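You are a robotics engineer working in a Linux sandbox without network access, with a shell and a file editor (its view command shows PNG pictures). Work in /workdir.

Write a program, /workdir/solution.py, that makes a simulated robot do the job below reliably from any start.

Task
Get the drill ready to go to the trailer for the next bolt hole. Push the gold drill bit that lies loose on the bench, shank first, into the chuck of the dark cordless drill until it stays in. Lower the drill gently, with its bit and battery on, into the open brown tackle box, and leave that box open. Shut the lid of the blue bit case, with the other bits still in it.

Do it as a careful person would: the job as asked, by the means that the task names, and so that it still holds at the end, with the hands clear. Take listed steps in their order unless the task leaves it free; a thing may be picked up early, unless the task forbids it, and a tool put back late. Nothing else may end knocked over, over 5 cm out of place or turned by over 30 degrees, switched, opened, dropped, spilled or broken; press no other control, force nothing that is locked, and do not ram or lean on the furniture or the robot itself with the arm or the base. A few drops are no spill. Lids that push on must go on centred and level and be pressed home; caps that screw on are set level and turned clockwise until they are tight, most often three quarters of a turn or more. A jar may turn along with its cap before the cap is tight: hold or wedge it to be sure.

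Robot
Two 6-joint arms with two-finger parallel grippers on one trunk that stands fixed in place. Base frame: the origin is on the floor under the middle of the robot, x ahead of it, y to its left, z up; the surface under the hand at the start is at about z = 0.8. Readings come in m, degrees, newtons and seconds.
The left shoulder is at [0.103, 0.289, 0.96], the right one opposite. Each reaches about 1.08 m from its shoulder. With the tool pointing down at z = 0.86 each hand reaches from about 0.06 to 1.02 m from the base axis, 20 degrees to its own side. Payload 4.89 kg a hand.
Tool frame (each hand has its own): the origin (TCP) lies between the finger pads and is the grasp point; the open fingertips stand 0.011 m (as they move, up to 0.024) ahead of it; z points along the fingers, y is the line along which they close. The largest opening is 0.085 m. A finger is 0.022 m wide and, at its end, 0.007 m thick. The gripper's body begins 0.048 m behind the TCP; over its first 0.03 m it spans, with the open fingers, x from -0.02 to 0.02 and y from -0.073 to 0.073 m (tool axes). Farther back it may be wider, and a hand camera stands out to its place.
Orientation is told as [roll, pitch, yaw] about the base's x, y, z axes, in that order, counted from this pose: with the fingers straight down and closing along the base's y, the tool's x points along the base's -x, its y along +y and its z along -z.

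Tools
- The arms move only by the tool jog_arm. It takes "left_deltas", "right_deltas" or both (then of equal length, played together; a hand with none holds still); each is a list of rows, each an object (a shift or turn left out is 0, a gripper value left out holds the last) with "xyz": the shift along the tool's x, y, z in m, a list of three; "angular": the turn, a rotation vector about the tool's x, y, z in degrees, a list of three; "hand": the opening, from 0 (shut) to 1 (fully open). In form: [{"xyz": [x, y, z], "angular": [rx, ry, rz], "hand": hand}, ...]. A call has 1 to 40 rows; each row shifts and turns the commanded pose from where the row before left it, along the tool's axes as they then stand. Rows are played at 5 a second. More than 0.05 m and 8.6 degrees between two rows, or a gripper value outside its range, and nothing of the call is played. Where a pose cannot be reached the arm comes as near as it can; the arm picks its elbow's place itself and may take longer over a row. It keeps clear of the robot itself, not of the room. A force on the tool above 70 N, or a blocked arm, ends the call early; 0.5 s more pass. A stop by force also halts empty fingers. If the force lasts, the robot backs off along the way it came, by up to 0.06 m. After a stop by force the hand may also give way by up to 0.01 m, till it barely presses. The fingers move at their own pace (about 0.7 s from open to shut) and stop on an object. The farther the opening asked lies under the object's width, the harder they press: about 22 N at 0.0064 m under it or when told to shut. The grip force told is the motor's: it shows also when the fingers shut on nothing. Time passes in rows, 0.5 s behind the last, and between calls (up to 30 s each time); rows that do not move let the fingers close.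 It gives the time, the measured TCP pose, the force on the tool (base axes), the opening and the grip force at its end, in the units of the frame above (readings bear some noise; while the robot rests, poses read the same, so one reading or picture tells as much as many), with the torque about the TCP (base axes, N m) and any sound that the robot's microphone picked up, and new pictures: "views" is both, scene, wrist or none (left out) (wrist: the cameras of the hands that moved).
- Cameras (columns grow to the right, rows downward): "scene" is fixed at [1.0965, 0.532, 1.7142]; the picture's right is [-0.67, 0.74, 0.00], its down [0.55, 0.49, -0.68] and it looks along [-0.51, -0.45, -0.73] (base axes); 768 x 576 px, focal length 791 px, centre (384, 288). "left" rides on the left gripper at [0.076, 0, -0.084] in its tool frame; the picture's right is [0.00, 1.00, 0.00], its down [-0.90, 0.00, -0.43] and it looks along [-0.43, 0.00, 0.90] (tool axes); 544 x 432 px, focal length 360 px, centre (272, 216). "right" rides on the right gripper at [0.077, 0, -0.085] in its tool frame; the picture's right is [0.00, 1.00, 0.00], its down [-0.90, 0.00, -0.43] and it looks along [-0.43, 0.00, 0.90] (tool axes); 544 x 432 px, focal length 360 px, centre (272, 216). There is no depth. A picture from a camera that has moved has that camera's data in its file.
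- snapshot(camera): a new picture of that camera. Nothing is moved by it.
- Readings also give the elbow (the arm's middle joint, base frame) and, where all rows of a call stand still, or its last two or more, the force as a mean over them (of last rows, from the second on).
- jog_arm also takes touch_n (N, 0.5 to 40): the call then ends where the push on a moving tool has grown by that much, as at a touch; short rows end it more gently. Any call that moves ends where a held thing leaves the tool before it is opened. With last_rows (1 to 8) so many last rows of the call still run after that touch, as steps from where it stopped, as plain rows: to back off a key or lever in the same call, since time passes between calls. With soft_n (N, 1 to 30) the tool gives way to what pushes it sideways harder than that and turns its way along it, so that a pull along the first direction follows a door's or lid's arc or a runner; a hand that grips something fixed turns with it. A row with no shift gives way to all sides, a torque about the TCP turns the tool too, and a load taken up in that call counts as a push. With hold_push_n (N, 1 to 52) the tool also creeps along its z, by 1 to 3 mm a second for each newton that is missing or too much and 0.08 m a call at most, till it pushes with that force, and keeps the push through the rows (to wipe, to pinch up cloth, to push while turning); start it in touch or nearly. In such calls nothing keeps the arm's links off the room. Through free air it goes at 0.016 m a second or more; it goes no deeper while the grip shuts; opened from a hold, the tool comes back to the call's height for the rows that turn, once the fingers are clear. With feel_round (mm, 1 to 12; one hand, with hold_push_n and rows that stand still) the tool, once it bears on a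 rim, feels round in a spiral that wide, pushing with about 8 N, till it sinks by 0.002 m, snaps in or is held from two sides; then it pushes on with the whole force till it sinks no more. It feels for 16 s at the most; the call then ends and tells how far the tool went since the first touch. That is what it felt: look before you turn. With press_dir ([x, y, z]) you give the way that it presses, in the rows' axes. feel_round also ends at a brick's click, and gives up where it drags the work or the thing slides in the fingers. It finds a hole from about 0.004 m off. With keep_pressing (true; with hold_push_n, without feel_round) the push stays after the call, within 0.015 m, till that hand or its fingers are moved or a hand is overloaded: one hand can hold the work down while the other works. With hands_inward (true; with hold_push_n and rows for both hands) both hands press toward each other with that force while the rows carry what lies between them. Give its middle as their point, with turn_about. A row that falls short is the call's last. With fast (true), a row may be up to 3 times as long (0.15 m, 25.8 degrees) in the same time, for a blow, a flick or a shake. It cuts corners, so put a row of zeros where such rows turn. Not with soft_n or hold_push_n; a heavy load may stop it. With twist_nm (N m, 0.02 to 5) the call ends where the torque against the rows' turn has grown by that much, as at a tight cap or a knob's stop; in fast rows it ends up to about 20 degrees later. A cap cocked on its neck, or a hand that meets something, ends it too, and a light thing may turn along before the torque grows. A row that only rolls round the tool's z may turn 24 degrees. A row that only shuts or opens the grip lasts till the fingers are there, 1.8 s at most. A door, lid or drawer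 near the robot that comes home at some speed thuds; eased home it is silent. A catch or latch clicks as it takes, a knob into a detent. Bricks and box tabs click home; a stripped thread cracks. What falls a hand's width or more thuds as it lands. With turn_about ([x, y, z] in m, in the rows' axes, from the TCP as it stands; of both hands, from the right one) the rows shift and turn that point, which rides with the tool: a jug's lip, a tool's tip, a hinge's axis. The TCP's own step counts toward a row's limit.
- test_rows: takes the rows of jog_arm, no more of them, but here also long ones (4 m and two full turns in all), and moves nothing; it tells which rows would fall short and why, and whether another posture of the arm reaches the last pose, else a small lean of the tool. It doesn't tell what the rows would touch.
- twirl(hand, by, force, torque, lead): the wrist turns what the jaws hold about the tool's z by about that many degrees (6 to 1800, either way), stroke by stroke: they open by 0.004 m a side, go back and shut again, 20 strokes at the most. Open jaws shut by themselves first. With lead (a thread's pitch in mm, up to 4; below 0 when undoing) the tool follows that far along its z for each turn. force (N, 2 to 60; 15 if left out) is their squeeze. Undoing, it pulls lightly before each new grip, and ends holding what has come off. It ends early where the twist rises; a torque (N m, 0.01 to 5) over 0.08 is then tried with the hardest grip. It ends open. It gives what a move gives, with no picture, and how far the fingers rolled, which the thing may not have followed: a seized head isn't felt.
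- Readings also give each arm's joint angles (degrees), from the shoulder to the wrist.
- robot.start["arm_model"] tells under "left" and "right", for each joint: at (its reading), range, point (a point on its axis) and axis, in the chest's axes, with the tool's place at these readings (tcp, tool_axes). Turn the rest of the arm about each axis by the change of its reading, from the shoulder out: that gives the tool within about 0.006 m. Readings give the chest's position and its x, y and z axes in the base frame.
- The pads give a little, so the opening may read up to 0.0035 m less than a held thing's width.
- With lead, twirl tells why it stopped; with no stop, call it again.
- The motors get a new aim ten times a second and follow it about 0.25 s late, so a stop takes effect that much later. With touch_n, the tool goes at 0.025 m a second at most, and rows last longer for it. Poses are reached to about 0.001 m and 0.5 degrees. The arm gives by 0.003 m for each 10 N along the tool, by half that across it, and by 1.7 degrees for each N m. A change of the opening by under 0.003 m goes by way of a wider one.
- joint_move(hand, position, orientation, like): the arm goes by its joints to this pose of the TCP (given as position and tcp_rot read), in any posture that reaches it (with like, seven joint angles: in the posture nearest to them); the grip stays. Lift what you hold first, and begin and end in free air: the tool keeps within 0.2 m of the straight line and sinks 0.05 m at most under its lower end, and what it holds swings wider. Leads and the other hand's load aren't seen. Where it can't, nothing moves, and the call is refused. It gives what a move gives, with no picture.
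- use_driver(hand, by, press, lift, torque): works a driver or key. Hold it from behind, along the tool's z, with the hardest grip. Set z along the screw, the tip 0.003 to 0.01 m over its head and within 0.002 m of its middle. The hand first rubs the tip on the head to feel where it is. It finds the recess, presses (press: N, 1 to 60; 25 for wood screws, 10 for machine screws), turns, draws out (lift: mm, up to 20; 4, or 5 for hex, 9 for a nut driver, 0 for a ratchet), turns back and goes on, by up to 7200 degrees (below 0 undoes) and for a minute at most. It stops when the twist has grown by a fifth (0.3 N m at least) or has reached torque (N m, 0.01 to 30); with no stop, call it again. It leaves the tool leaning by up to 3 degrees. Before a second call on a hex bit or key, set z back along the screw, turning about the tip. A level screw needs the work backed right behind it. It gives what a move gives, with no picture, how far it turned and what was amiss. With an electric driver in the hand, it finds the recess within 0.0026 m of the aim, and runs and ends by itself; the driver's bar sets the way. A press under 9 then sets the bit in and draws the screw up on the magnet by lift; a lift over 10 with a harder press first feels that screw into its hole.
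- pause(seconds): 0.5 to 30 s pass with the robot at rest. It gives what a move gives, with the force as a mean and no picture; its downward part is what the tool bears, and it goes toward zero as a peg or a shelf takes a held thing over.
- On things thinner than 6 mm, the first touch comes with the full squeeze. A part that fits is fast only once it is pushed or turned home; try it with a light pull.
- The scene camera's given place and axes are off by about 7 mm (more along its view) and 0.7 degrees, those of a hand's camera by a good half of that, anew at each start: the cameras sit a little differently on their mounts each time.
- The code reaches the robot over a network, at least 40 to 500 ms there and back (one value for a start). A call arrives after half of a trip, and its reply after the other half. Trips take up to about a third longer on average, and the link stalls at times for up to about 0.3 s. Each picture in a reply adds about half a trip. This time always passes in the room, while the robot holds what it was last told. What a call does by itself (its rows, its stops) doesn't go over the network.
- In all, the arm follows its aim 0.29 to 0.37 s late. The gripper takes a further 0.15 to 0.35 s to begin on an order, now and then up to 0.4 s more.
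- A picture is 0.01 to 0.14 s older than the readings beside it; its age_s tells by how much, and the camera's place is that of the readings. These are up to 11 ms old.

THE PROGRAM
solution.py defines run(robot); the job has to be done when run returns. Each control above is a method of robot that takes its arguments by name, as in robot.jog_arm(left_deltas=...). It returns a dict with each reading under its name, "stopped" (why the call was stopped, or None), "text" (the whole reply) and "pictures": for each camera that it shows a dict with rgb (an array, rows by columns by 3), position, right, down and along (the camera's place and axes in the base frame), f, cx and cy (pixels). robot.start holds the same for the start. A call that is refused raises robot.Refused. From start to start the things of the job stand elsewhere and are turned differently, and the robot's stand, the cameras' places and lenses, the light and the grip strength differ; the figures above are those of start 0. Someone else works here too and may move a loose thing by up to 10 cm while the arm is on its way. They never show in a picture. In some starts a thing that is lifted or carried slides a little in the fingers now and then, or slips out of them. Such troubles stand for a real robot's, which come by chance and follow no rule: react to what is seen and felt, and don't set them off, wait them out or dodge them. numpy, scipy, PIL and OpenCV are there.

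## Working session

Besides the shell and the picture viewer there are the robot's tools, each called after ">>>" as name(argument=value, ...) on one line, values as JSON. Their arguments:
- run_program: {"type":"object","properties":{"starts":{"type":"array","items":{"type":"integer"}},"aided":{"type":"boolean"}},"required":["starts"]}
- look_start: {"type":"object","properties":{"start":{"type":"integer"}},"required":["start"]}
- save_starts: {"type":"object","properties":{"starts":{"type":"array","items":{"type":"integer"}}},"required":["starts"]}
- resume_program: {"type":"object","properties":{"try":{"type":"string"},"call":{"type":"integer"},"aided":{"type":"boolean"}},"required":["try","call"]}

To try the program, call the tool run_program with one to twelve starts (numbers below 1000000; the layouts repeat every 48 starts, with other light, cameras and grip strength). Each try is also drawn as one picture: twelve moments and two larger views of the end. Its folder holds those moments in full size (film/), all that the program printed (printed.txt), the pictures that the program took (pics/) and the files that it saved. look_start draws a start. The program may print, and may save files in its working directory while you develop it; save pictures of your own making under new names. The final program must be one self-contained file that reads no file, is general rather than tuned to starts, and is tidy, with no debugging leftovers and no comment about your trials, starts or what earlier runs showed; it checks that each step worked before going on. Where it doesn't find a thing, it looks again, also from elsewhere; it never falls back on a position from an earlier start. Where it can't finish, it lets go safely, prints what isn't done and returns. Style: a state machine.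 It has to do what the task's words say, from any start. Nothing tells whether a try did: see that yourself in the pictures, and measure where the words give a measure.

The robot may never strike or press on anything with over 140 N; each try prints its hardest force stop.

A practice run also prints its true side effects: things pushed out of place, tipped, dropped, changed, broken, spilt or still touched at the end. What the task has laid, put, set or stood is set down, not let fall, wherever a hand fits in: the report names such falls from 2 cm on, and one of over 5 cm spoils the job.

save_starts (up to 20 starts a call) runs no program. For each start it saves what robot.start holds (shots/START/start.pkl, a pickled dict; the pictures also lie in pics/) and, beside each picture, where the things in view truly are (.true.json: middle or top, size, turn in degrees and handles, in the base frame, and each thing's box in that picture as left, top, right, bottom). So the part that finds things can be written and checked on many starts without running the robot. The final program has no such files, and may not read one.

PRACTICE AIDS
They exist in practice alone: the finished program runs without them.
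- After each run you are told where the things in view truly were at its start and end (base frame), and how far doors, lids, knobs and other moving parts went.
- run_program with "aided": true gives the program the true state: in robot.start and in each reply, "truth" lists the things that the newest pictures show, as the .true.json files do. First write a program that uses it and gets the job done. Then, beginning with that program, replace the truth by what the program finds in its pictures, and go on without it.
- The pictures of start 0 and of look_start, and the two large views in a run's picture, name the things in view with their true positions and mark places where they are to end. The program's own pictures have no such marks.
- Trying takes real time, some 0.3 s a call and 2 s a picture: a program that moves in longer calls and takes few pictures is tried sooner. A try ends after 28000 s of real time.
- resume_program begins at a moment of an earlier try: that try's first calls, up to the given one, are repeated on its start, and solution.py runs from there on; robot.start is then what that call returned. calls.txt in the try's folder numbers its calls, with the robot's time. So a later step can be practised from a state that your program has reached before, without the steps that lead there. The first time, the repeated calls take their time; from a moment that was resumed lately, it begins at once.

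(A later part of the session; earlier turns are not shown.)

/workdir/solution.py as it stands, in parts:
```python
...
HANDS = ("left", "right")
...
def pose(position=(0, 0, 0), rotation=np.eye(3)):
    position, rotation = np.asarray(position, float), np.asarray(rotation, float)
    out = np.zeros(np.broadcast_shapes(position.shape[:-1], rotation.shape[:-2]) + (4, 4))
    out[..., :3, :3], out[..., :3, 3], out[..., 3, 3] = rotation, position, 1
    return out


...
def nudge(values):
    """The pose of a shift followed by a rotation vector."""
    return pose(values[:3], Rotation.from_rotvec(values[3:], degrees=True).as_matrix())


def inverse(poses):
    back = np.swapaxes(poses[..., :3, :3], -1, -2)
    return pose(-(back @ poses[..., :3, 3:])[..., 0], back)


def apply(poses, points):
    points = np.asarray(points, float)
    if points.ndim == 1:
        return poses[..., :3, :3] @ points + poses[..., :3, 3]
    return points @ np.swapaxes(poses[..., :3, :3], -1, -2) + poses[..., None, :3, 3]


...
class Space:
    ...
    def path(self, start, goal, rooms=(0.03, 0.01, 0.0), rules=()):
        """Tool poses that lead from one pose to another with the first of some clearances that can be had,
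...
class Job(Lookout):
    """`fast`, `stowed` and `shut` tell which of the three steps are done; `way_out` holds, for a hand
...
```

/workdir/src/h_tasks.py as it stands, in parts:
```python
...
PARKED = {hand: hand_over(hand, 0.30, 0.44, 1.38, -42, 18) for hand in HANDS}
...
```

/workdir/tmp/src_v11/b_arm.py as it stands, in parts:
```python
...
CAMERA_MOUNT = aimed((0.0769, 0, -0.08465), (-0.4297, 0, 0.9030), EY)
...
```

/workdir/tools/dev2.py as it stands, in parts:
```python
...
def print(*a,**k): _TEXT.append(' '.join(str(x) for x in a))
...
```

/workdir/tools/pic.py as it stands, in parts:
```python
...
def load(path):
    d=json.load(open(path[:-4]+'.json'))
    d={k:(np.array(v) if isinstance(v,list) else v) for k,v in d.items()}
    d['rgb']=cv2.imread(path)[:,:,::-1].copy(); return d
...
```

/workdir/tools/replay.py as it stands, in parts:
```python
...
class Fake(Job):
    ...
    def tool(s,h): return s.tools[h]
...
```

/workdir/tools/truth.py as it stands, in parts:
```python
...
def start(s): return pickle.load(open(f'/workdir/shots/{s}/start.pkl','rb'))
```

```bash
cd /workdir && python - <<'E'
import pickle, numpy as np
np.set_printoptions(precision=4,suppress=True,linewidth=200)
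L=pickle.load(open('runs/065_start225228/log.pkl','rb'))
for e in L:
    if e['kind'] in('view','state') and 90<=e['n']<=114:
        s=pickle.loads(e['state']); b=s['scene'][1]['bit'][1]
        print(e['kind'],e['n'],e.get('camera',e.get('name')),np.array(b['place']),b.get('rest'),'tool',s['tools']['right'][:3,3], 'way',[np.array(w)[:2,:3,3] if len(w) else None for w in s['way_out'].values()])
E
sed -n 500,590p solution.py
```

```text
view 90 right [  0.5052  -0.0117 134.6477] 0 tool [ 0.4813 -0.0615  1.3591] way [None, None]
state 92 decide [  0.5049  -0.0115 134.3006] 0 tool [ 0.3001 -0.4387  1.3794] way [None, None]
state 92 pick_bit [  0.5049  -0.0115 134.3006] 0 tool [ 0.3001 -0.4387  1.3794] way [None, None]
view 99 right [  0.5049  -0.0115 134.3006] 0 tool [ 0.499  -0.008   0.9047] way [None, None]
view 101 left [  0.5049  -0.0115 134.3006] 0 tool [ 0.499  -0.008   0.9047] way [None, None]
view 108 right [  0.5046  -0.0085 134.9794] 0 tool [ 0.501  -0.0057  0.8463] way [None, array([[ 0.5037, -0.0075,  0.8267],
       [ 0.5017, -0.0056,  0.8465]])]
state 112 recover [  0.5046  -0.008  134.9302] 0 tool [ 0.5037 -0.0067  0.8304] way [None, array([[ 0.5036, -0.007 ,  0.8267],
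       [ 0.5016, -0.0051,  0.8465]])]
state 114 survey [  0.5046  -0.008  134.9302] 0 tool [ 0.5005 -0.0033  0.9059] way [None, None]
# ======================================================================================
# The robot's controls, in terms of poses.
# ======================================================================================

TOUCHED = "force on the tool changed"


class Setback(Exception):
    """A step did not work out; the state machine looks again and decides anew."""


def pieces(start, poses, length, degrees):
    """Poses split into stretches of about a length or a turn."""
    steps = [max(np.divide(gap(a, b), (length, degrees))) for a, b in zip([start, *poses], poses)]
    shares = np.cumsum(steps) * np.ceil(sum(steps)) / (sum(steps) + 1e-6)
    return np.split(np.asarray(poses), 1 + np.nonzero(np.diff(shares.astype(int)))[0])


class Driver:
    """Moves the arms along poses and keeps the newest readings. `drift` corrects a hand's readings
    by what its last picture told of its pose."""

    def __init__(self, robot):
        self.robot, self.reading = robot, robot.start
        self.drift = {hand: np.eye(4) for hand in HANDS}

    def tool_as_read(self, hand):
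        angles = Rotation.from_euler("xyz", self.reading[hand + "_tcp_rot"], degrees=True)
        return pose(self.reading[hand + "_position"], angles.as_matrix() @ TOOL_DOWN)

    def tool(self, hand):
        return self.drift[hand] @ self.tool_as_read(hand)

    def opening(self, hand):
        return self.reading[hand + "_gripper_width"]

    def force(self, hand):
        """The mean force on the tool at rest."""
        self.reading = self.robot.pause(seconds=0.8)
        return np.array(self.reading[hand + "_mean force"])

    def jog(self, hand, rows, **options):
        """Plays rows; gives the reason for a stop, or None."""
        for first in range(0, len(rows), 40):
            self.reading = self.robot.jog_arm(**{hand + "_deltas": rows[first:first + 40]}, **options)
            if self.reading["stopped"]:
                return self.reading["stopped"]
        return None

    def follow(self, hand, poses, step=0.04, angle=7.5, **options):
        """Leads the tool through poses, easing in and out; gives the reason for a stop, or None."""
        track = [self.tool(hand)]
        for goal in poses:
            track.extend(line(track[-1], goal, step / 8, angle / 8))
        rows_to = np.cumsum([0] + [max(np.divide(gap(a, b), (step, angle))) for a, b in zip(track, track[1:])])
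        marks, here = [], 0.0
        while here < rows_to[-1] - 1e-6:
            here += min(1.0, 0.35 + 0.5 * here, 0.25 + 0.4 * (rows_to[-1] - here))
            marks.append(min(np.searchsorted(rows_to, here - 1e-6), len(track) - 1))
        rows = []
        for a, b in zip([0] + marks, marks):
            rows.append({"xyz": apply(inverse(track[a]), track[b][:3, 3]).tolist(),
                         "angular": turn_between(track[a], track[b]).tolist()})
        return self.jog(hand, rows + [{}], **options)

    def lead(self, hand, poses, length=0.25, **options):
        """Follows poses piece by piece, so that errors do not add up. A stop is a setback, but a touch
        only if it is felt twice: a load that shifts in the fingers gives a jolt as well."""
        track = np.vstack([line(a, b) for a, b in zip([self.tool(hand), *poses], poses)])
        for piece in pieces(self.tool(hand), track, length, 250 * length):
            stop = self.follow(hand, piece, **options)
            if stop and TOUCHED in stop:
                stop = self.follow(hand, self.rest_of(hand, piece), **options)
            if stop or np.any(np.greater(gap(self.tool(hand), piece[-1]), (0.015, 5))):
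                raise Setback(stop or f"the {hand} hand fell short")

    def rest_of(self, hand, track):
        """The part of a track that still lies ahead of a hand."""
        nearest = np.argmin([np.dot(gap(self.tool(hand), step), (1, 0.002)) for step in track])
        return track[min(nearest + 1, len(track) - 1):]

    def glide(self, hand, poses, touch_n=5):
        """Follows poses slowly through a tight place; a touch is a setback."""
        self.lead(hand, poses, 0.06, step=0.005, angle=1.5, touch_n=touch_n)

    def settle(self, hand, goal, within=0.0007):
        """Takes out what a move has left of the way to its goal."""
        for _ in range(3):
            if np.any(np.greater(gap(self.tool(hand), goal), (within, 600 * within))):
                self.glide(hand, [goal])
```

```bash
cd /workdir && grep -n "drift" solution.py; grep -n "^class Camera" -A62 solution.py; grep -n "    def look(self" -A24 solution.py
```

```text
519:    """Moves the arms along poses and keeps the newest readings. `drift` corrects a hand's readings
524:        self.drift = {hand: np.eye(4) for hand in HANDS}
531:        return self.drift[hand] @ self.tool_as_read(hand)
1593:        self.drift[hand] = view.tool @ inverse(self.tool_as_read(hand))
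667:class Camera:
668-    """How a hand's camera sits on its tool, and its colour cast."""
669-
670-    def __init__(self):
671-        self.mount, self.cast = CAMERA_MOUNT, np.zeros(3, np.float32)
672-
673-
674-class View:
675-    """A hand camera's picture. `hidden` marks where the robot itself is in the way."""
676-
677-    def __init__(self, camera, picture, opening, in_the_way):
678-        self.camera, self.rgb = camera, np.asarray(picture["rgb"], np.uint8)
679-        axes = np.column_stack([picture[key] for key in ("right", "down", "along")])
680-        self.tool = pose(picture["position"], Rotation.from_matrix(axes).as_matrix()) @ inverse(CAMERA_MOUNT)
681-        self.focal, self.middle = picture["f"], np.array([picture["cx"], picture["cy"]]) - 0.5
682-        self.size = np.array(self.rgb.shape[1::-1])
683-        self.tint = tints(self.rgb, 1.0)
684-        self.robot_hulls = finger_hulls(self.tool, opening) + in_the_way
685-
686-    @property
687-    def frame(self):
688-        return self.tool @ self.camera.mount
689-
690-    @functools.cached_property
691-    def hidden(self):
692-        return self.mask(self.robot_hulls)
693-
694-    @functools.cached_property
695-    def shares(self):
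696-        """For each surface, how likely each pixel is to show it."""
697-        likely = likelihoods(self.tint - self.camera.cast)
698-        likely[0] += 1
699-        tint = tints(self.rgb, 0.6) - self.camera.cast
700-        golden = np.clip((0.25 * tint[..., 0] - tint[..., 2] - 1.28) / 0.3, 0, 1)
701-        return dict(zip(SURFACES, likely / likely.sum(axis=0)), bit=golden)
702-
703-    def project(self, points):
704-        """The pixels of points; those behind the camera land far outside the picture."""
705-        seen = apply(inverse(self.frame), points)
706-        return self.middle + self.focal * seen[..., :2] / np.maximum(seen[..., 2:], 1e-5)
707-
708-    def shows(self, pixels, border=2):
709-        return np.all((pixels >= border) & (pixels <= self.size - 1 - border), axis=-1)
710-
711-    def rays(self, pixels):
712-        flat = (np.asarray(pixels, float) - self.middle) / self.focal
713-        return unit(np.concatenate([flat, np.ones_like(flat[..., :1])], axis=-1) @ self.frame[:3, :3].T)
714-
715-    def on_level(self, pixels, z):
716-        """Where the rays of pixels meet the level plane at a height."""
717-        rays, origin = self.rays(pixels), self.frame[:3, 3]
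718-        return origin + rays * (z - origin[2]) / np.minimum(rays[..., 2:], -1e-3)
719-
720-    def mask(self, hulls, shrink=1):
721-        """The pixels that hulls cover, in the picture shrunk by a factor."""
722-        mask, back = np.zeros(self.size[::-1] // shrink, np.uint8), inverse(self.frame)
723-        for hull in hulls:
724-            seen = apply(back, hull)
725-            ahead, behind = seen[seen[:, 2] > 0.02], seen[seen[:, 2] <= 0.02]
726-            if len(ahead):
727-                share = (ahead[:, None, 2:] - 0.02) / (ahead[:, None, 2:] - behind[:, 2:])
728-                seen = np.vstack([ahead, (ahead[:, None] + share * (behind - ahead[:, None])).reshape(-1, 3)])
729-                pixels = (self.middle + 0.5 + self.focal * seen[:, :2] / seen[:, 2:]) / shrink - 0.5
1587:    def look(self, hand):
1588-        partner = other_hand(hand)
1589-        self.reading = self.robot.pause(seconds=0.5)
1590-        picture = self.robot.snapshot(camera=hand)["pictures"][hand]
1591-        view = View(self.cameras[hand], picture, self.opening(hand),
1592-                    arm_hulls(partner, self.tool(partner), self.opening(partner)))
1593-        self.drift[hand] = view.tool @ inverse(self.tool_as_read(hand))
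1594-        return view
1595-
1596-    def look_round(self, hands, places):
1597-        """Views from where the hands park and from further places high over the bench."""
1598-        views = []
1599-        self.park(*hands)
1600-        for hand in hands:
1601-            views.append(self.look(hand))
1602-            for place in places:
1603-                if self.travel(hand, hand_over(hand, *place)):
1604-                    views.append(self.look(hand))
1605-            self.park(hand)
1606-        return views
1607-
1608-    def look_at(self, hand, target, cost_of):
1609-        """A close and unhindered view of a point, as a list of one or none; `cost_of` rates lines of sight."""
1610-        options = itertools.product((0.26, 0.36, 0.5), range(0, 360, 15), (5, 20, 35, 50, 65))
1611-        distance, bearing, tilt = np.array(list(options)).T
```

```bash
cd /workdir && grep -n "CAMERA_MOUNT" solution.py; grep -n "^CAMERA_MOUNT" -A2 solution.py; ls shots | wc -l; cat > tmp/mounts.py <<'E'
import pickle, numpy as np, glob, sys
sys.path.insert(0,'tmp'); import final_v3 as S
from scipy.spatial.transform import Rotation
np.set_printoptions(precision=1,suppress=True,linewidth=200)
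out=[]
for f in sorted(glob.glob('shots/*/start.pkl')):
    r=pickle.load(open(f,'rb'))
    row=[]
    for h in ('left','right'):
        p=r['pictures'][h]
        C=S.pose(p['position'],Rotation.from_matrix(np.column_stack([p[k] for k in('right','down','along')])).as_matrix())
        T=S.pose(r[h+'_position'],Rotation.from_euler('xyz',r[h+'_tcp_rot'],degrees=True).as_matrix()@S.TOOL_DOWN)
        D=S.inverse(T)@C@S.inverse(S.CAMERA_MOUNT)
        row+=list(D[:3,3]*1000)+list(Rotation.from_matrix(D[:3,:3]).as_rotvec(degrees=True))
    out.append(row); 
    if len(out)<25: print(f.split('/')[1],np.array(row))
out=np.array(out); print(len(out)); print(out.mean(0)); print(out.std(0)); print(np.abs(out).max(0))
E
python tmp/mounts.py
```

```text
149:CAMERA_MOUNT = aimed((0.0769, 0, -0.08465), (-0.4297, 0, 0.9030), EY)
671:        self.mount, self.cast = CAMERA_MOUNT, np.zeros(3, np.float32)
680:        self.tool = pose(picture["position"], Rotation.from_matrix(axes).as_matrix()) @ inverse(CAMERA_MOUNT)
820:            camera.mount = CAMERA_MOUNT @ nudge(own)
1614:        tools, eyes = cameras @ inverse(CAMERA_MOUNT), cameras[:, :3, 3]
149:CAMERA_MOUNT = aimed((0.0769, 0, -0.08465), (-0.4297, 0, 0.9030), EY)
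150-ARM_MARGIN, HAND_MARGIN = 0.008, 0.003
151-# For each link: the two points of `forward` that it joins, its radius and its number of spheres.
48
0 [-0.5 -0.6  0.8  0.  -0.   0.  -0.8 -0.6 -0.2  0.  -0.   0. ]
1 [ 0.6  0.7  0.3  0.   0.  -0.1  1.3  0.4 -0.   0.   0.  -0.1]
10 [ 0.6 -0.4  0.2 -0.   0.  -0.1 -0.  -1.  -0.2 -0.1  0.  -0.1]
11 [ 0.5  0.5  0.2  0.1 -0.  -0.1  0.4 -0.6 -0.1  0.1 -0.  -0. ]
12 [ 0.7 -0.4  0.  -0.  -0.  -0.1  0.4 -0.9 -0.3 -0.  -0.  -0.1]
13 [-0.2 -0.3 -0.   0.   0.  -0.  -0.4 -0.3 -0.1  0.   0.  -0. ]
14 [-0.1  0.6 -0.1  0.1 -0.  -0.1  0.7  0.8 -0.1  0.1 -0.  -0.1]
15 [ 0.1  0.6 -0.1  0.   0.   0.   0.8  0.3  0.2  0.   0.   0. ]
16 [ 0.4  0.4 -0.3  0.  -0.  -0.1  0.8 -0.1 -0.1  0.1 -0.  -0.1]
17 [ 0.1 -0.4  0.3 -0.1  0.  -0.1 -0.4 -0.7  0.1 -0.1  0.  -0.1]
18 [ 0.1 -0.7 -0.3 -0.  -0.1 -0.  -0.7 -0.9 -0.3  0.  -0.1 -0. ]
19 [-0.5 -0.6 -0.1  0.  -0.1 -0.  -1.2 -0.1 -0.3  0.  -0.1 -0. ]
2 [-0.2  0.7 -0.1  0.1  0.  -0.   0.8  0.5  0.1  0.1  0.  -0. ]
20 [-0.8 -0.2 -0.1 -0.1 -0.1 -0.1 -0.9  0.2 -0.  -0.  -0.1 -0.1]
21 [-1.1 -0.4  0.2  0.  -0.1  0.  -1.   0.7 -0.3  0.  -0.   0. ]
22 [-0.4  1.   0.1 -0.  -0.  -0.   0.2  1.1 -0.2 -0.  -0.  -0. ]
23 [-0.6 -0.5 -0.  -0.  -0.1  0.  -1.4 -0.3 -0.2 -0.  -0.1  0. ]
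24 [ 0.8  0.1  0.1  0.  -0.   0.1  0.9 -0.5  0.1  0.  -0.   0.1]
25 [ 0.5  0.3 -0.1  0.1 -0.1 -0.   1.   0.1 -0.2  0.1 -0.1  0. ]
26 [ 0.4 -0.4  0.1 -0.  -0.  -0.  -0.5 -1.  -0.2 -0.  -0.  -0. ]
27 [-0.3 -0.6  0.  -0.  -0.   0.  -1.  -0.6 -0.3 -0.  -0.   0. ]
28 [-0.8  0.2 -0.   0.  -0.1 -0.  -0.3  0.6 -0.  -0.  -0.1 -0. ]
29 [-0.5  0.5 -0.   0.  -0.  -0.   0.3  0.7 -0.3 -0.  -0.  -0. ]
3 [ 0.2  0.4 -0.   0.1  0.  -0.   1.1  0.4  0.   0.1 -0.  -0. ]
48
[-0.1  0.1 -0.   0.  -0.  -0.  -0.  -0.  -0.1  0.  -0.  -0. ]
[0.5 0.5 0.2 0.1 0.1 0.1 0.8 0.7 0.3 0.1 0.1 0. ]
[1.1 1.  0.8 0.2 0.2 0.1 1.4 1.3 1.8 0.1 0.2 0.1]
```

```bash
cd /workdir && cat > tmp/mounts2.py <<'E'
import pickle, numpy as np, glob, sys
sys.path.insert(0,'tmp'); import final_v3 as S
from scipy.spatial.transform import Rotation
np.set_printoptions(precision=1,suppress=True,linewidth=200)
def rows(f):
    L=pickle.load(open(f,'rb')); last=None; out={'left':[],'right':[]}
    for e in L:
        if e['kind']=='call' and e['name']=='pause': last=e['r']
        if e['kind']=='view' and last is not None:
            h=e['camera']; p=e['pic']; r=last
            if h not in out: continue
            C=S.pose(p['position'],Rotation.from_matrix(np.column_stack([p[k] for k in('right','down','along')])).as_matrix())
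            T=S.pose(r[h+'_position'],Rotation.from_euler('xyz',r[h+'_tcp_rot'],degrees=True).as_matrix()@S.TOOL_DOWN)
            D=S.inverse(T)@C@S.inverse(S.CAMERA_MOUNT)
            B=(C@S.inverse(S.CAMERA_MOUNT))[:3,3]-T[:3,3]
            out[h].append([e['n'],*(T[:3,3]*100),*(D[:3,3]*1000),*Rotation.from_matrix(D[:3,:3]).as_rotvec(degrees=True),*(B*1000)])
    return {h:np.array(v) for h,v in out.items()}
if __name__=='__main__':
    o=rows('runs/065_start225228/log.pkl')
    for h in o: print(h); print(o[h][:22])
E
python tmp/mounts2.py; ls runs/*/log.pkl | wc -l; cat runs/065_start225228/pics/000_right.json; cat start0/pics/000_right.json
```

```text
left
[[ 10.   30.1  44.2 138.1  -0.5  -0.3   0.2   0.1  -0.1   0.1   0.2  -0.5  -0.1]
 [ 14.   57.8  40.2 135.9  -0.7   0.2  -0.    0.1  -0.    0.    0.4  -0.7   0. ]
 [ 18.   48.    6.1 136.   -0.2  -0.6   0.2  -0.    0.    0.1   0.3  -0.6  -0.2]
 [ 42.   30.   44.  138.1  -0.6  -0.4   0.2   0.1  -0.1   0.1   0.2  -0.7  -0. ]
 [ 53.   30.   44.  138.1  -0.6  -0.4   0.1   0.1  -0.    0.    0.2  -0.7   0. ]
 [ 70.   30.   44.  138.1  -0.6  -0.4   0.1   0.1  -0.1   0.1   0.2  -0.7   0.1]
 [ 74.   57.9  40.1 135.9  -0.5   0.1   0.    0.1  -0.1   0.    0.2  -0.5  -0. ]
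 [ 78.   48.3   6.  136.1  -0.4  -0.5   0.1  -0.    0.    0.1   0.5  -0.4  -0.1]
 [101.   29.9  43.9 138.1  -0.6  -0.2   0.1   0.1   0.    0.    0.3  -0.5   0.1]
 [120.   29.9  43.9 138.1  -0.6  -0.1   0.1   0.1   0.    0.    0.4  -0.5   0.1]
 [124.   58.1  40.1 135.8  -1.    0.3   0.2   0.1  -0.1   0.    0.5  -0.9  -0.2]
 [128.   48.    5.9 135.8  -0.3  -0.5  -0.   -0.    0.    0.1   0.4  -0.4   0. ]
 [152.   29.9  44.  137.9  -0.6  -0.1   0.1   0.1  -0.    0.    0.3  -0.5   0.1]
 [168.   29.9  44.  137.9  -0.7  -0.1   0.1   0.1  -0.1   0.    0.4  -0.5   0.1]
 [172.   58.   40.  136.   -0.6   0.2   0.2   0.1  -0.    0.    0.3  -0.5  -0.2]
 [176.   48.1   6.  135.9  -0.3  -0.5   0.1   0.   -0.    0.1   0.3  -0.5  -0.1]
 [200.   50.7  -1.   90.5   0.4  -0.2   0.1  -0.1  -0.1   0.    0.4  -0.2  -0.1]
 [209.   50.6  -1.1  84.5   0.3   0.1   0.2  -0.   -0.1   0.1   0.1  -0.3  -0.2]
 [224.   68.2   7.9 107.2  -0.    0.4   0.   -0.   -0.1  -0.1   0.3  -0.2   0.2]
 [280.   29.9  44.1 137.9  -0.7  -0.1   0.2   0.1   0.    0.    0.5  -0.6   0. ]
 [284.   57.9  40.1 136.2  -0.8   0.2  -0.1   0.1  -0.1   0.1   0.4  -0.7   0.1]
 [288.   47.8   6.3 135.8  -0.6  -0.6   0.1   0.    0.1   0.1   0.7  -0.4  -0.1]]
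right
[[ 22.   30.  -43.9 138.1  -2.6  -0.6   4.   -0.   -0.    0.1   3.2   2.   -3. ]
 [ 26.   57.7 -40.  136.5  -1.9  -0.9   3.7  -0.1   0.    0.    1.2   1.8  -3.7]
 [ 30.   47.7  -6.2 136.5  -2.4   0.2   3.6   0.    0.1   0.1   2.5  -0.2  -3.5]
 [ 40.   57.9   2.6  97.7  -2.3  -0.1   3.8   0.   -0.    0.    2.3  -1.3  -3.6]
 [ 82.   30.  -44.1 138.5  -2.2  -0.9   4.1  -0.    0.    0.1   3.    1.6  -3.2]
 [ 86.   57.7 -40.2 136.5  -1.9  -0.8   3.8  -0.1  -0.    0.1   1.1   1.7  -3.7]
 [ 90.   47.9  -6.1 136.3  -2.4   0.1   3.9   0.    0.1   0.1   2.4  -0.3  -3.8]
 [ 99.   49.9  -0.9  90.8  -1.4  -0.6   3.6  -0.   -0.1   0.1  -0.2   1.   -3.8]
 [108.   50.1  -0.7  85.   -1.3  -0.7   3.7  -0.   -0.1   0.1  -0.1   1.   -3.9]
 [132.   30.  -44.3 138.5  -2.5  -0.7   4.    0.1   0.    0.1   3.1   1.9  -3. ]
 [136.   57.7 -40.2 136.4  -2.2  -1.1   3.8  -0.1  -0.    0.1   1.5   2.   -3.8]
 [140.   47.9  -6.3 136.5  -2.6   0.    3.5   0.1   0.1   0.1   2.5  -0.4  -3.5]
 [150.   49.5  -1.2  91.2  -1.4  -0.6   3.8  -0.1  -0.1   0.   -0.2   1.   -3.9]
 [157.   49.7  -1.3  85.   -1.6  -0.7   3.7  -0.1  -0.1   0.   -0.2   1.2  -3.9]
 [180.   29.9 -44.  138.4  -2.6  -0.6   3.9  -0.1  -0.    0.1   3.1   2.   -2.9]
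 [184.   57.7 -40.2 136.3  -2.2  -1.    3.6  -0.   -0.    0.1   1.4   2.   -3.6]
 [188.   47.8  -6.  136.5  -2.5  -0.2   3.8   0.    0.    0.1   2.4  -0.6  -3.8]
 [202.   29.8 -43.9 138.4  -2.2  -0.6   4.   -0.   -0.    0.1   2.9   1.8  -3.1]
 [226.   29.8 -44.2 138.3  -2.5  -0.4   3.9  -0.   -0.    0.    3.    2.1  -2.9]
 [233.   53.5   8.7 116.6  -2.7   0.1   4.1   0.    0.    0.    4.1  -1.   -2.6]
 [236.   61.9  -3.7 120.1  -2.1  -0.7   3.6  -0.    0.1   0.1   2.4   1.4  -3.2]
 [292.   29.8 -44.2 138.3  -2.5  -0.6   4.2   0.    0.1   0.    3.1   2.1  -3.2]]
131
{"position": [0.4437, -0.214, 1.1986], "right": [0.001, 1.0, -0.0005], "down": [0.9032, -0.0007, 0.4291], "along": [0.4291, -0.0009, -0.9032], "f": 359.6, "cx": 272.0, "cy": 216.0, "age_s": 0.036}{"position": [0.3906, -0.0848, 1.2722], "right": [0.0002, 1.0, -0.0003], "down": [0.9027, 0.0, 0.4302], "along": [0.4302, -0.0004, -0.9027], "f": 359.6, "cx": 272.0, "cy": 216.0, "age_s": 0.031}
```

```bash
cd /workdir && cat > tmp/mounts3.py <<'E'
import sys; sys.path.insert(0,'tmp')
from mounts2 import *
seen={}
A=S.CAMERA_MOUNT[:3,:3]
for f in sorted(glob.glob('runs/*/log.pkl'))[::-1]:
    st=f.split('start')[1].split('/')[0]
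    if st in seen: continue
    try: o=rows(f)
    except Exception as e: continue
    if min(len(v) for v in o.values())<3: continue
    seen[st]={h:o[h] for h in o}
pickle.dump(seen,open('tmp/mounts3.pkl','wb'))
al=[]
for st,o in seen.items():
    for h in o:
        d=o[h][:,4:7]@A
        al.append((abs(d[:,2].mean()),st,h,len(d),d.mean(0),d.std(0),o[h][:,7:10].mean(0)))
al.sort(key=lambda a:-a[0])
for a in al[:16]: print(*a[1:])
print(len(al), np.percentile([a[0] for a in al],[50,75,90,95,100]))
print('std',np.mean([a[5] for a in al],0), 'rms mean',np.sqrt(np.mean([a[4]**2 for a in al],0)))
E
python tmp/mounts3.py
```

```text
225228 right 36 [-0.4  0.4  4.4] [0.4 0.4 0.3] [-0.  -0.   0.1]
96033 right 29 [-0.3 -0.3 -0.7] [0.5 0.4 0.3] [ 0.1 -0.1 -0. ]
96030 left 30 [-0.3  0.4  0.4] [0.3 0.3 0.2] [ 0. -0. -0.]
96028 right 33 [-0.4 -0.1 -0.4] [0.6 0.5 0.3] [ 0.1 -0.1  0. ]
96025 right 28 [ 0.  -0.4 -0.4] [0.7 0.3 0.3] [-0. -0. -0.]
581467 right 33 [-0.5 -0.  -0.4] [0.4 0.5 0.3] [ 0.  -0.1 -0. ]
48025 right 28 [ 0.6 -0.1 -0.4] [0.4 0.5 0.6] [ 0.  -0.1  0. ]
418521 right 24 [ 0.3 -0.1 -0.4] [0.5 0.3 0.2] [-0.  -0.1 -0.1]
225228 left 35 [-0.2  0.3  0.3] [0.3 0.3 0.2] [ 0.1 -0.   0. ]
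536471 left 34 [-0.1  0.6  0.3] [0.4 0.3 0.2] [-0.  -0.1 -0. ]
48033 right 29 [0.6 0.7 0.3] [0.5 0.6 0.4] [-0.  -0.1 -0. ]
48025 left 30 [ 0.1 -0.3 -0.3] [0.4 0.3 0.2] [-0.  -0.1  0.1]
637083 right 24 [-0.4 -0.2 -0.3] [0.5 0.6 0.4] [-0.  0. -0.]
437598 right 33 [-0.7 -0.1 -0.3] [0.5 0.6 0.4] [-0. -0. -0.]
304135 left 37 [-0.4  0.4  0.2] [0.3 0.3 0.2] [ 0.  -0.1  0. ]
96025 left 30 [-0.4 -0.2 -0.2] [0.4 0.3 0.2] [ 0. -0. -0.]
32 [0.2 0.3 0.4 0.5 4.4]
std [0.4 0.4 0.3] rms mean [0.4 0.3 0.8]
```

```bash
cd /workdir && grep -n "view\.tool\|\.mount\|views\[.*\]\.tool\|Camera()\|View(" src/*.py tools/*.py | cut -c1-220; sed -n 790,835p solution.py; sed -n 1566,1586p solution.py; sed -n 1936,1962p solution.py
```

```text
src/f_views.py:70:        self.mount, self.cast = CAMERA_MOUNT, np.zeros(3, np.float32)
src/f_views.py:87:        return self.tool @ self.camera.mount
src/f_views.py:169:        points = apply(view.tool, [(STRIP_X, side * y + STRIP_ASIDE, z) for side in (-1, 1) for y, z, _, _ in edges])
src/f_views.py:170:        outward = np.array([(0, side * y, z) for side in (-1, 1) for _, _, y, z in edges]) @ view.tool[:3, :3].T
src/f_views.py:171:        along = np.cross(outward, view.tool[:3, 0])
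src/f_views.py:219:            camera.mount = CAMERA_MOUNT @ nudge(own)
src/i_lookout.py:35:        self.cameras = {hand: Camera() for hand in HANDS}
src/i_lookout.py:112:        view = View(self.cameras[hand], picture, self.opening(hand),
src/i_lookout.py:114:        self.drift[hand] = view.tool @ inverse(self.tool_as_read(hand))
src/i_lookout.py:195:        self.cameras = {hand: Camera() for hand in HANDS}
tools/dev2.py:63:    d['cams']={h:(c.mount,c.cast) for h,c in s.cameras.items()}; d['tools']={h:s.tool(h) for h in HANDS}; d['openings']={h:s.opening(h) for h in HANDS}; return d
tools/explore_test.py:6:        return [View(s.cameras[e['camera']],dict(e['pic'],rgb=cv2.imdecode(e['png'],1)),e['opening'][e['camera']],arm_hulls(o,e['tools'][o],e['opening'][o])) for e in s.L for o in [other_hand(e['c
tools/explore_test.py:20:    print(d[5:],'' if all(ok) else ok,*out,'sup',*['%.2f'%t.support for t in (S.wood,S.box,S.case,S.drill,S.bit) if t],'ang %.2f'%max(gap(c.mount,CAMERA_MOUNT)[1] for c in j.cameras.values()),flu
tools/replay.py:15:        d=pickle.loads(e['state']); s.__dict__.update({k:rich(v) for k,v in d.items()}); s.cameras={h:Camera() for h in HANDS}
tools/replay.py:16:        for h in HANDS: s.cameras[h].mount,s.cameras[h].cast=d['cams'][h]
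tools/replay.py:28:                v=View((cams or j.cameras)[h],dict(e['pic'],rgb=cv2.imdecode(e['png'],1)),j.opening(h),arm_hulls(o,j.tool(o),j.opening(o))); v.n=e['n']; v.hand=h; v.job=j; v.T={t['name']:t for t in e['
tools/vt.py:19:    cams={h:Camera() for h in HANDS}; V=[]
tools/vt.py:23:        o=HANDS[c=='left']; v=View(cams[c],e['pic'],e['opening'][c],arm_hulls(o,e['tools'][o],e['opening'][o])); v.hand=c; v.e=e; V.append(v)
        pattern = cv2.GaussianBlur(flat, (0, 0), 1.3) - cv2.GaussianBlur(flat, (0, 0), 4)
        valid = cv2.erode(valid, np.ones((27, 27), np.uint8), borderValue=0)
        for earlier, other, also, other_warp in self.patterns[:10]:
            cells = self.same_spots(pattern, other, valid & also)
            if len(cells):
                self.matches.append((view, cv2.perspectiveTransform(cells[:, :1], warp)[:, 0],
                                     earlier, cv2.perspectiveTransform(cells[:, 1:], other_warp)[:, 0]))
        self.patterns.append((view, pattern, valid, warp))

    @staticmethod
    def same_spots(one, other, valid):
        """Pairs of cells that show the same spot in two patterns."""
        spots = cv2.goodFeaturesToTrack(one, 40, 0.02, 14, mask=valid, blockSize=15) if valid.any() else None
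        pairs = []
        for x, y in [] if spots is None else spots[:, 0].astype(int):
            likeness = cv2.matchTemplate(cv2.getRectSubPix(other, (45, 45), (int(x), int(y))),
                                         one[y - 12:y + 13, x - 12:x + 13], cv2.TM_CCOEFF_NORMED)
            _, best, _, (u, v) = cv2.minMaxLoc(likeness)
            if best > 0.75 and 0 < u < 20 and 0 < v < 20:
                near = likeness[v - 1:v + 2, u - 1:u + 2].astype(float)
                slope = np.array([near[1, 2] - near[1, 0], near[2, 1] - near[0, 1]]) / 2
                cross = (near[2, 2] + near[0, 0] - near[0, 2] - near[2, 0]) / 4
                bend = -np.array([[near[1, 2] + near[1, 0] - 2 * best, cross],
                                  [cross, near[2, 1] + near[0, 1] - 2 * best]])
                if np.linalg.eigvalsh(bend)[0] > 0.015:
                    pairs.append([(x, y), (x + u - 10, y + v - 10) + np.linalg.solve(bend, slope)])
        return np.array(pairs, float)

    def misfits(self, values):
        for camera, own in zip(self.cameras, values.reshape(2, 6) * MOUNT_ERROR):
            camera.mount = CAMERA_MOUNT @ nudge(own)
        misfits = [0.7 * values]
        for view, points, along, pixels in self.strips:
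            expected = view.project(points)
            way, off = unit(view.project(points + 1e-4 * along) - expected), pixels - expected
            misfits.append((off[:, 0] * way[:, 1] - off[:, 1] * way[:, 0]) / 0.3)
        for one, pixels, other, others in self.matches:
            apart = one.on_level(pixels, BENCH_Z) - other.on_level(others, BENCH_Z)
            misfits.append(apart[:, :2].ravel() / (0.0003 * np.sqrt(4 + len(apart))))
        return np.concatenate(misfits)

    def solve(self):
        self.values = least_squares(self.misfits, self.values, loss="soft_l1", max_nfev=25).x
        self.misfits(self.values)


        space = self.space(hand)
        path = self.route(space, goal)
        if path is None:
            return False
        pace = 1.0 if hand in self.free_hands() else 0.6
        tight = binary_dilation(space.room_at(path) < 0.02, iterations=3)
        for stretch in np.split(np.arange(len(path)), 1 + np.nonzero(np.diff(tight))[0]):
            if tight[stretch[0]]:
                self.lead(hand, path[stretch], 0.12, step=0.01, angle=3, touch_n=6)
            else:
                self.lead(hand, path[stretch], step=0.04 * pace, angle=7.5 * pace)
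        return True

    def go(self, hand, goal):
        if not self.travel(hand, goal):
            raise Setback(f"no way for the {hand} hand")

    def park(self, *hands):
        for hand in [hand for hand in hands if not self.travel(hand, PARKED[hand])]:
            self.go(hand, PARKED[hand])

        self.go(hand, pose(STAND_OFF * axis) @ tool)
        self.check_scene(other_hand(hand), [self.look(hand)])
        return self.insert_bit

    def find_chuck(self, idle):
        """The chuck's pose, from slanting views of its hole that lie far apart."""
        drill, views = self.scene.drill.frame, []

        def cost_of(rays):
            level = [unit(np.cross(ray, drill[:3, 2])) for ray in (rays, *[view.frame[:3, 2] for view in views])]
            off_slant = np.maximum(np.abs(rays @ drill[:3, 2] + 0.76) - 0.12, 0)
            return 25 * off_slant + sum(5 * np.abs(level[0] @ earlier) for earlier in level[1:])

        for count in range(4):
            views += self.look_at(idle, drill[:3, 3], cost_of)
            chuck = centred_on_hole(drill, views)
            if count and chuck is not None:
                return chuck
        raise Setback("the chuck's hole is not seen")

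    def insert_bit(self):
        """Lowers the shank into the chuck; where it lands on the rim, it lifts it and tries a little beside."""
        hand = self.load.hand
        chuck = self.find_chuck(other_hand(hand))
        self.park(other_hand(hand))
        axis, clear, rim = chuck[:3, 2], 0.018, 0.0
        mouth = aimed(chuck[:3, 3], axis, self.load_frame()[:3, 0]) @ inverse(self.load.pose)
```

>>> save_starts(starts=[700000,700001,700002,700003,700004,700005,700006,700007,700008,700009,700010,700011,700012,700013,700014,700015,700016,700017,700018,700019])

```text
shots/700000: start.pkl, pics/000_scene.true.json, pics/000_right.true.json, pics/000_left.true.json
shots/700001: start.pkl, pics/000_scene.true.json, pics/000_right.true.json, pics/000_left.true.json
shots/700002: start.pkl, pics/000_scene.true.json, pics/000_right.true.json, pics/000_left.true.json
shots/700003: start.pkl, pics/000_scene.true.json, pics/000_right.true.json, pics/000_left.true.json
shots/700004: start.pkl, pics/000_scene.true.json, pics/000_right.true.json, pics/000_left.true.json
shots/700005: start.pkl, pics/000_scene.true.json, pics/000_right.true.json, pics/000_left.true.json
shots/700006: start.pkl, pics/000_scene.true.json, pics/000_right.true.json, pics/000_left.true.json
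shots/700007: start.pkl, pics/000_scene.true.json, pics/000_right.true.json, pics/000_left.true.json
shots/700008: start.pkl, pics/000_scene.true.json, pics/000_right.true.json, pics/000_left.true.json
shots/700009: start.pkl, pics/000_scene.true.json, pics/000_right.true.json, pics/000_left.true.json
shots/700010: start.pkl, pics/000_scene.true.json, pics/000_right.true.json, pics/000_left.true.json
shots/700011: start.pkl, pics/000_scene.true.json, pics/000_right.true.json, pics/000_left.true.json
shots/700012: start.pkl, pics/000_scene.true.json, pics/000_right.true.json, pics/000_left.true.json
shots/700013: start.pkl, pics/000_scene.true.json, pics/000_right.true.json, pics/000_left.true.json
shots/700014: start.pkl, pics/000_scene.true.json, pics/000_right.true.json, pics/000_left.true.json
shots/700015: start.pkl, pics/000_scene.true.json, pics/000_right.true.json, pics/000_left.true.json
shots/700016: start.pkl, pics/000_scene.true.json, pics/000_right.true.json, pics/000_left.true.json
shots/700017: start.pkl, pics/000_scene.true.json, pics/000_right.true.json, pics/000_left.true.json
shots/700018: start.pkl, pics/000_scene.true.json, pics/000_right.true.json, pics/000_left.true.json
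shots/700019: start.pkl, pics/000_scene.true.json, pics/000_right.true.json, pics/000_left.true.json
```

```bash
cd /workdir && cat > tmp/mounts4.py <<'E'
import pickle, numpy as np, glob, sys, json
sys.path.insert(0,'tmp'); import final_v3 as S
from scipy.spatial.transform import Rotation
np.set_printoptions(precision=1,suppress=True,linewidth=200)
def cam(p): return S.pose(p['position'],Rotation.from_matrix(np.column_stack([p[k] for k in('right','down','along')])).as_matrix())
out=[]
for f in sorted(glob.glob('shots/*/start.pkl')):
    r=pickle.load(open(f,'rb'))
    for h in ('left','right'):
        T=S.pose(r[h+'_position'],Rotation.from_euler('xyz',r[h+'_tcp_rot'],degrees=True).as_matrix()@S.TOOL_DOWN)
        D=S.inverse(T@S.CAMERA_MOUNT)@cam(r['pictures'][h])
        out.append((D[2,3]*1000,f.split('/')[1],h,D[:3,3]*1000))
out.sort(key=lambda o:-o[0])
print(len(out)); [print(*o[1:]) for o in out[:8]+out[-3:]]
res={}
for d in sorted(glob.glob('runs/*')):
    st=d.split('start')[1]
    for h in ('left','right'):
        fs=sorted(glob.glob(d+'/pics/0[0-4]?_%s.json'%h)); fs=[f for f in fs if '/000_' not in f]
        if not fs: continue
        D=S.inverse(S.PARKED[h]@S.CAMERA_MOUNT)@cam(json.load(open(fs[0])))
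        if np.abs(D[:3,3]).max()<0.02: res[st,h]=D[:3,3]*1000
v=sorted(res.items(),key=lambda kv:-kv[1][2]); print(len(v),np.percentile([x[1][2] for x in v],[1,16,50,84,95]))
for k,x in v[:12]: print(k,x)
E
python tmp/mounts4.py
```

```text
136
40 right [ 0.9 -0.1  2.1]
0 left [-0.5  0.1  1. ]
21 left [-0.4  0.8  0.7]
31 left [-0.5  0.5  0.6]
33 left [-0.7  0.4  0.6]
35 right [0.5 0.8 0.6]
45 right [0.8 1.1 0.5]
31 right [-0.3  0.8  0.4]
1 right [ 0.4 -1.2 -0.6]
9 right [ 1.  -0.5 -0.6]
36 right [ 0.3 -0.8 -0.7]
290 [-2.6 -1.1 -0.   1.1  1.9]
('96343', 'right') [-0.3  0.1  6.9]
('144025', 'left') [-0.5  1.3  5.1]
('225228', 'right') [0.5 2.6 4.3]
('348102', 'right') [-1.   0.4  3.4]
('96472', 'right') [-1.8 -3.8  2.8]
('45', 'right') [ 0.1 -0.   2.8]
('304135', 'left') [-0.8 -1.1  2.8]
('42', 'left') [-1.   2.7  2.6]
('0', 'left') [-1.4  0.9  2.4]
('21', 'right') [1.6 2.1 2.4]
('0', 'right') [ 0.3 -1.6  2.4]
('41', 'right') [1.8 1.4 2.2]
```

```bash
cd /workdir && sed -n 60,92p src/f_views.py; sed -n 150,182p src/f_views.py; sed -n 25,45p src/i_lookout.py; sed -n 186,215p src/i_lookout.py; grep -n "MOUNT_ERROR" src/*.py
```

```text
def arm_hulls(hand, tool, opening):
    return finger_hulls(tool, opening) + [corners(solid) for solid in arm_blocks(hand, tool)[:-1]]


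class Camera:
    """How a hand's camera sits on its tool, and its colour cast."""

    def __init__(self):
        self.mount, self.cast = CAMERA_MOUNT, np.zeros(3, np.float32)


class View:
    """A hand camera's picture. `hidden` marks where the robot itself is in the way."""

    def __init__(self, camera, picture, opening, in_the_way):
        self.camera, self.rgb = camera, np.asarray(picture["rgb"], np.uint8)
        axes = np.column_stack([picture[key] for key in ("right", "down", "along")])
        self.tool = pose(picture["position"], Rotation.from_matrix(axes).as_matrix()) @ inverse(CAMERA_MOUNT)
        self.focal, self.middle = picture["f"], np.array([picture["cx"], picture["cy"]]) - 0.5
        self.size = np.array(self.rgb.shape[1::-1])
        self.tint = tints(self.rgb, 1.0)
        self.robot_hulls = finger_hulls(self.tool, opening) + in_the_way

    @property
    def frame(self):
        return self.tool @ self.camera.mount

    def hidden(self):
        return self.mask(self.robot_hulls)

MOUNT_ERROR = np.array([0.003, 0.003, 0.005, 0.35, 0.35, 0.35])
STRIP_X, STRIP_Y, STRIP_Z, STRIP_ASIDE = 0.011, (0.0435, 0.04855), (-0.0262, 0.0075), -0.0007


class Calibration:
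    """Finds how the cameras truly sit: from the bright strips on the open fingers, and from the
    pattern of the bench top as seen from several sides."""

    def __init__(self, cameras):
        self.cameras, self.values = list(cameras), np.zeros(12)
        self.strips, self.patterns, self.matches = [], [], []

    def add_fingers(self, views):
        """Takes in one camera's views with fully open fingers: blended, they keep the fingers and blur the rest."""
        view, image = views[0], np.mean([np.log(grey(view.rgb, 0.8)) for view in views], axis=0)
        (inner, outer), (near, far) = STRIP_Y, STRIP_Z
        edges = ([(inner, z, -1, 0) for z in np.linspace(near + 0.003, far - 0.002, 10)]
                 + [(outer, z, 1, 0) for z in np.linspace(near + 0.003, far - 0.009, 8)]
                 + [(y, near, 0, -1) for y in np.linspace(inner + 0.0015, outer - 0.0015, 5)])
        points = apply(view.tool, [(STRIP_X, side * y + STRIP_ASIDE, z) for side in (-1, 1) for y, z, _, _ in edges])
        outward = np.array([(0, side * y, z) for side in (-1, 1) for _, _, y, z in edges]) @ view.tool[:3, :3].T
        along = np.cross(outward, view.tool[:3, 0])
        shifts = np.array(list(itertools.product(np.arange(-0.015, 0.0151, 0.001), repeat=3)))[:, None]
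        inside, outside = (sample(image, view.project(points + k * outward + shifts)) for k in (-0.0012, 0.0012))
        contrast = np.minimum(inside - outside, 0.6).mean(axis=1)
        if contrast.max() > 0.25:
            spots = points + shifts[contrast.argmax()]
            pixels = view.project(spots)
            normals = unit(view.project(spots + 1e-4 * along) - pixels)[:, ::-1] * (1, -1)
            normals *= np.sign(np.sum(normals * (view.project(spots + 1e-4 * outward) - pixels), axis=1))[:, None]
            steps = np.arange(-6.5, 6.6, 0.25)
            profiles = sample(np.exp(image), pixels[:, None] + steps[:, None] * normals[:, None])
            pixels += peak_of(profiles[:, :-4] - profiles[:, 4:], steps[2:-2])[:, None] * normals
def shift_between(one, other):
    """How far the farthest corner of a thing lies from its counterpart."""
    return np.linalg.norm(np.vstack(one.hulls) - np.vstack(other.hulls), axis=1).max()


class Lookout(Driver):
    """Knows the scene (None until it is explored) and the load, if a hand holds one."""

    def __init__(self, robot):
        super().__init__(robot)
        self.cameras = {hand: Camera() for hand in HANDS}
        self.scene, self.load = None, None

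    def holds(self, kind):
        return self.load is not None and self.load.kind == kind

    def free_hands(self):
        return [hand for hand in HANDS if self.load is None or self.load.hand != hand]

    def load_frame(self):
        return self.tool(self.load.hand) @ self.load.pose
        thing = getattr(self.scene, kind)
        return kind in ("drill", "bit") and thing is not None and not self.holds(kind) and bool(
            self.scene.in_box(thing.frame, HANDLE_MIDDLE if kind == "drill" else BIT_LENGTH / 2 * EZ))

    def note(self, thing):
        self.scene = replace(self.scene, **{thing.kind: thing})

    def explore(self, places):
        """Calibrates the cameras and finds the large things from scratch; gives the views taken for it."""
        self.cameras = {hand: Camera() for hand in HANDS}
        calibration, views = Calibration(self.cameras.values()), self.look_round(HANDS, places)
        for camera in self.cameras.values():
            own = [view for view in views if view.camera is camera]
            camera.cast = colour_cast(own)
            calibration.add_fingers(own)
        calibration.solve()
        things = [find("wood", views)]
        for kind in ("box", "case", "drill"):
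            things.append(find(kind, views, things[0], [hull for thing in things for hull in thing.hulls]))
        self.scene = Scene(**{thing.kind: thing for thing in things})
        on_bench = self.hulls_but("wood") + self.scene.box.hulls
        for view in views:
            calibration.add_bench(view, bare_bench(view, self.scene.wood, on_bench))
        calibration.solve()
        for thing in things:
            self.note(refined(thing, views, self.hulls_but(thing.kind)))
        if min(self.scene.wood.support, self.scene.box.support) < LEAST_SUPPORT:
            self.scene = None
            raise Setback("the bench and the box are not plainly seen")
        return views
src/f_views.py:150:MOUNT_ERROR = np.array([0.003, 0.003, 0.005, 0.35, 0.35, 0.35])
src/f_views.py:218:        for camera, own in zip(self.cameras, values.reshape(2, 6) * MOUNT_ERROR):
```

```bash
cd /workdir && python - <<'E'
def sub(f,a,b):
    s=open(f).read(); assert s.count(a)==1,(f,a,s.count(a)); open(f,'w').write(s.replace(a,b))
sub('src/f_views.py','''class Camera:
    """How a hand's camera sits on its tool, and its colour cast."""

    def __init__(self):
        self.mount, self.cast = CAMERA_MOUNT, np.zeros(3, np.float32)
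''','''def given_mount(picture, tool):
    """The mount that a camera's data go by: the usual one, shifted by whatever exceeds the readings' noise."""
    shift = apply(inverse(tool @ CAMERA_MOUNT), np.asarray(picture["position"], float))
    return CAMERA_MOUNT @ pose(np.where(np.abs(shift) > (0.0025, 0.0025, 0.001), shift, 0))


class Camera:
    """How a hand's camera is said to sit on its tool, how it truly sits, and its colour cast."""

    def __init__(self, given):
        self.given, self.mount, self.cast = given, given, np.zeros(3, np.float32)
''')
sub('src/f_views.py','''as_matrix()) @ inverse(CAMERA_MOUNT)
''','''as_matrix()) @ inverse(camera.given)
''')
sub('src/f_views.py','camera.mount = CAMERA_MOUNT @ nudge(own)','camera.mount = camera.given @ nudge(own)')
sub('src/i_lookout.py','''        self.cameras = {hand: Camera() for hand in HANDS}
        self.scene, self.load''','''        self.cameras = {hand: Camera(given_mount(robot.start["pictures"][hand], self.tool(hand))) for hand in HANDS}
        self.scene, self.load''')
sub('src/i_lookout.py','''        self.cameras = {hand: Camera() for hand in HANDS}
        calibration''','''        self.cameras = {hand: Camera(camera.given) for hand, camera in self.cameras.items()}
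        calibration''')
for f in ('tools/replay.py','tools/vt.py'):
    s=open(f).read(); open(f,'w').write(s.replace('Camera()','Camera(CAMERA_MOUNT)'))
E
tools/mk.sh && diff solution.py tmp/final_v3.py; awk 'length>120' solution.py | wc -l; python - <<'E'
import pickle,glob,numpy as np,sys
sys.path.insert(0,'/workdir'); import solution as S
class R: pass
n=0
for f in sorted(glob.glob('/workdir/shots/*/start.pkl')):
    r=R(); r.start=pickle.load(open(f,'rb')); j=S.Job(r)
    for h in S.HANDS:
        d=(S.inverse(S.CAMERA_MOUNT)@j.cameras[h].given)[:3,3]*1000; n+=1
        if np.abs(d).max()>1e-6: print(f,h,d.round(2))
print(n)
E
tools/mk.sh dev
```

```text
667,672d666
< def given_mount(picture, tool):
<     """The mount that a camera's data go by: the usual one, shifted by whatever exceeds the readings' noise."""
<     shift = apply(inverse(tool @ CAMERA_MOUNT), np.asarray(picture["position"], float))
<     return CAMERA_MOUNT @ pose(np.where(np.abs(shift) > (0.0025, 0.0025, 0.001), shift, 0))
< 
< 
674c668
<     """How a hand's camera is said to sit on its tool, how it truly sits, and its colour cast."""
---
>     """How a hand's camera sits on its tool, and its colour cast."""
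676,677c670,671
<     def __init__(self, given):
<         self.given, self.mount, self.cast = given, given, np.zeros(3, np.float32)
---
>     def __init__(self):
>         self.mount, self.cast = CAMERA_MOUNT, np.zeros(3, np.float32)
686c680
<         self.tool = pose(picture["position"], Rotation.from_matrix(axes).as_matrix()) @ inverse(camera.given)
---
>         self.tool = pose(picture["position"], Rotation.from_matrix(axes).as_matrix()) @ inverse(CAMERA_MOUNT)
826c820
<             camera.mount = camera.given @ nudge(own)
---
>             camera.mount = CAMERA_MOUNT @ nudge(own)
1520c1514
<         self.cameras = {hand: Camera(given_mount(robot.start["pictures"][hand], self.tool(hand))) for hand in HANDS}
---
>         self.cameras = {hand: Camera() for hand in HANDS}
1680c1674
<         self.cameras = {hand: Camera(camera.given) for hand, camera in self.cameras.items()}
---
>         self.cameras = {hand: Camera() for hand in HANDS}
0
/workdir/shots/40/start.pkl right [ 0.  -0.   2.1]
136
```

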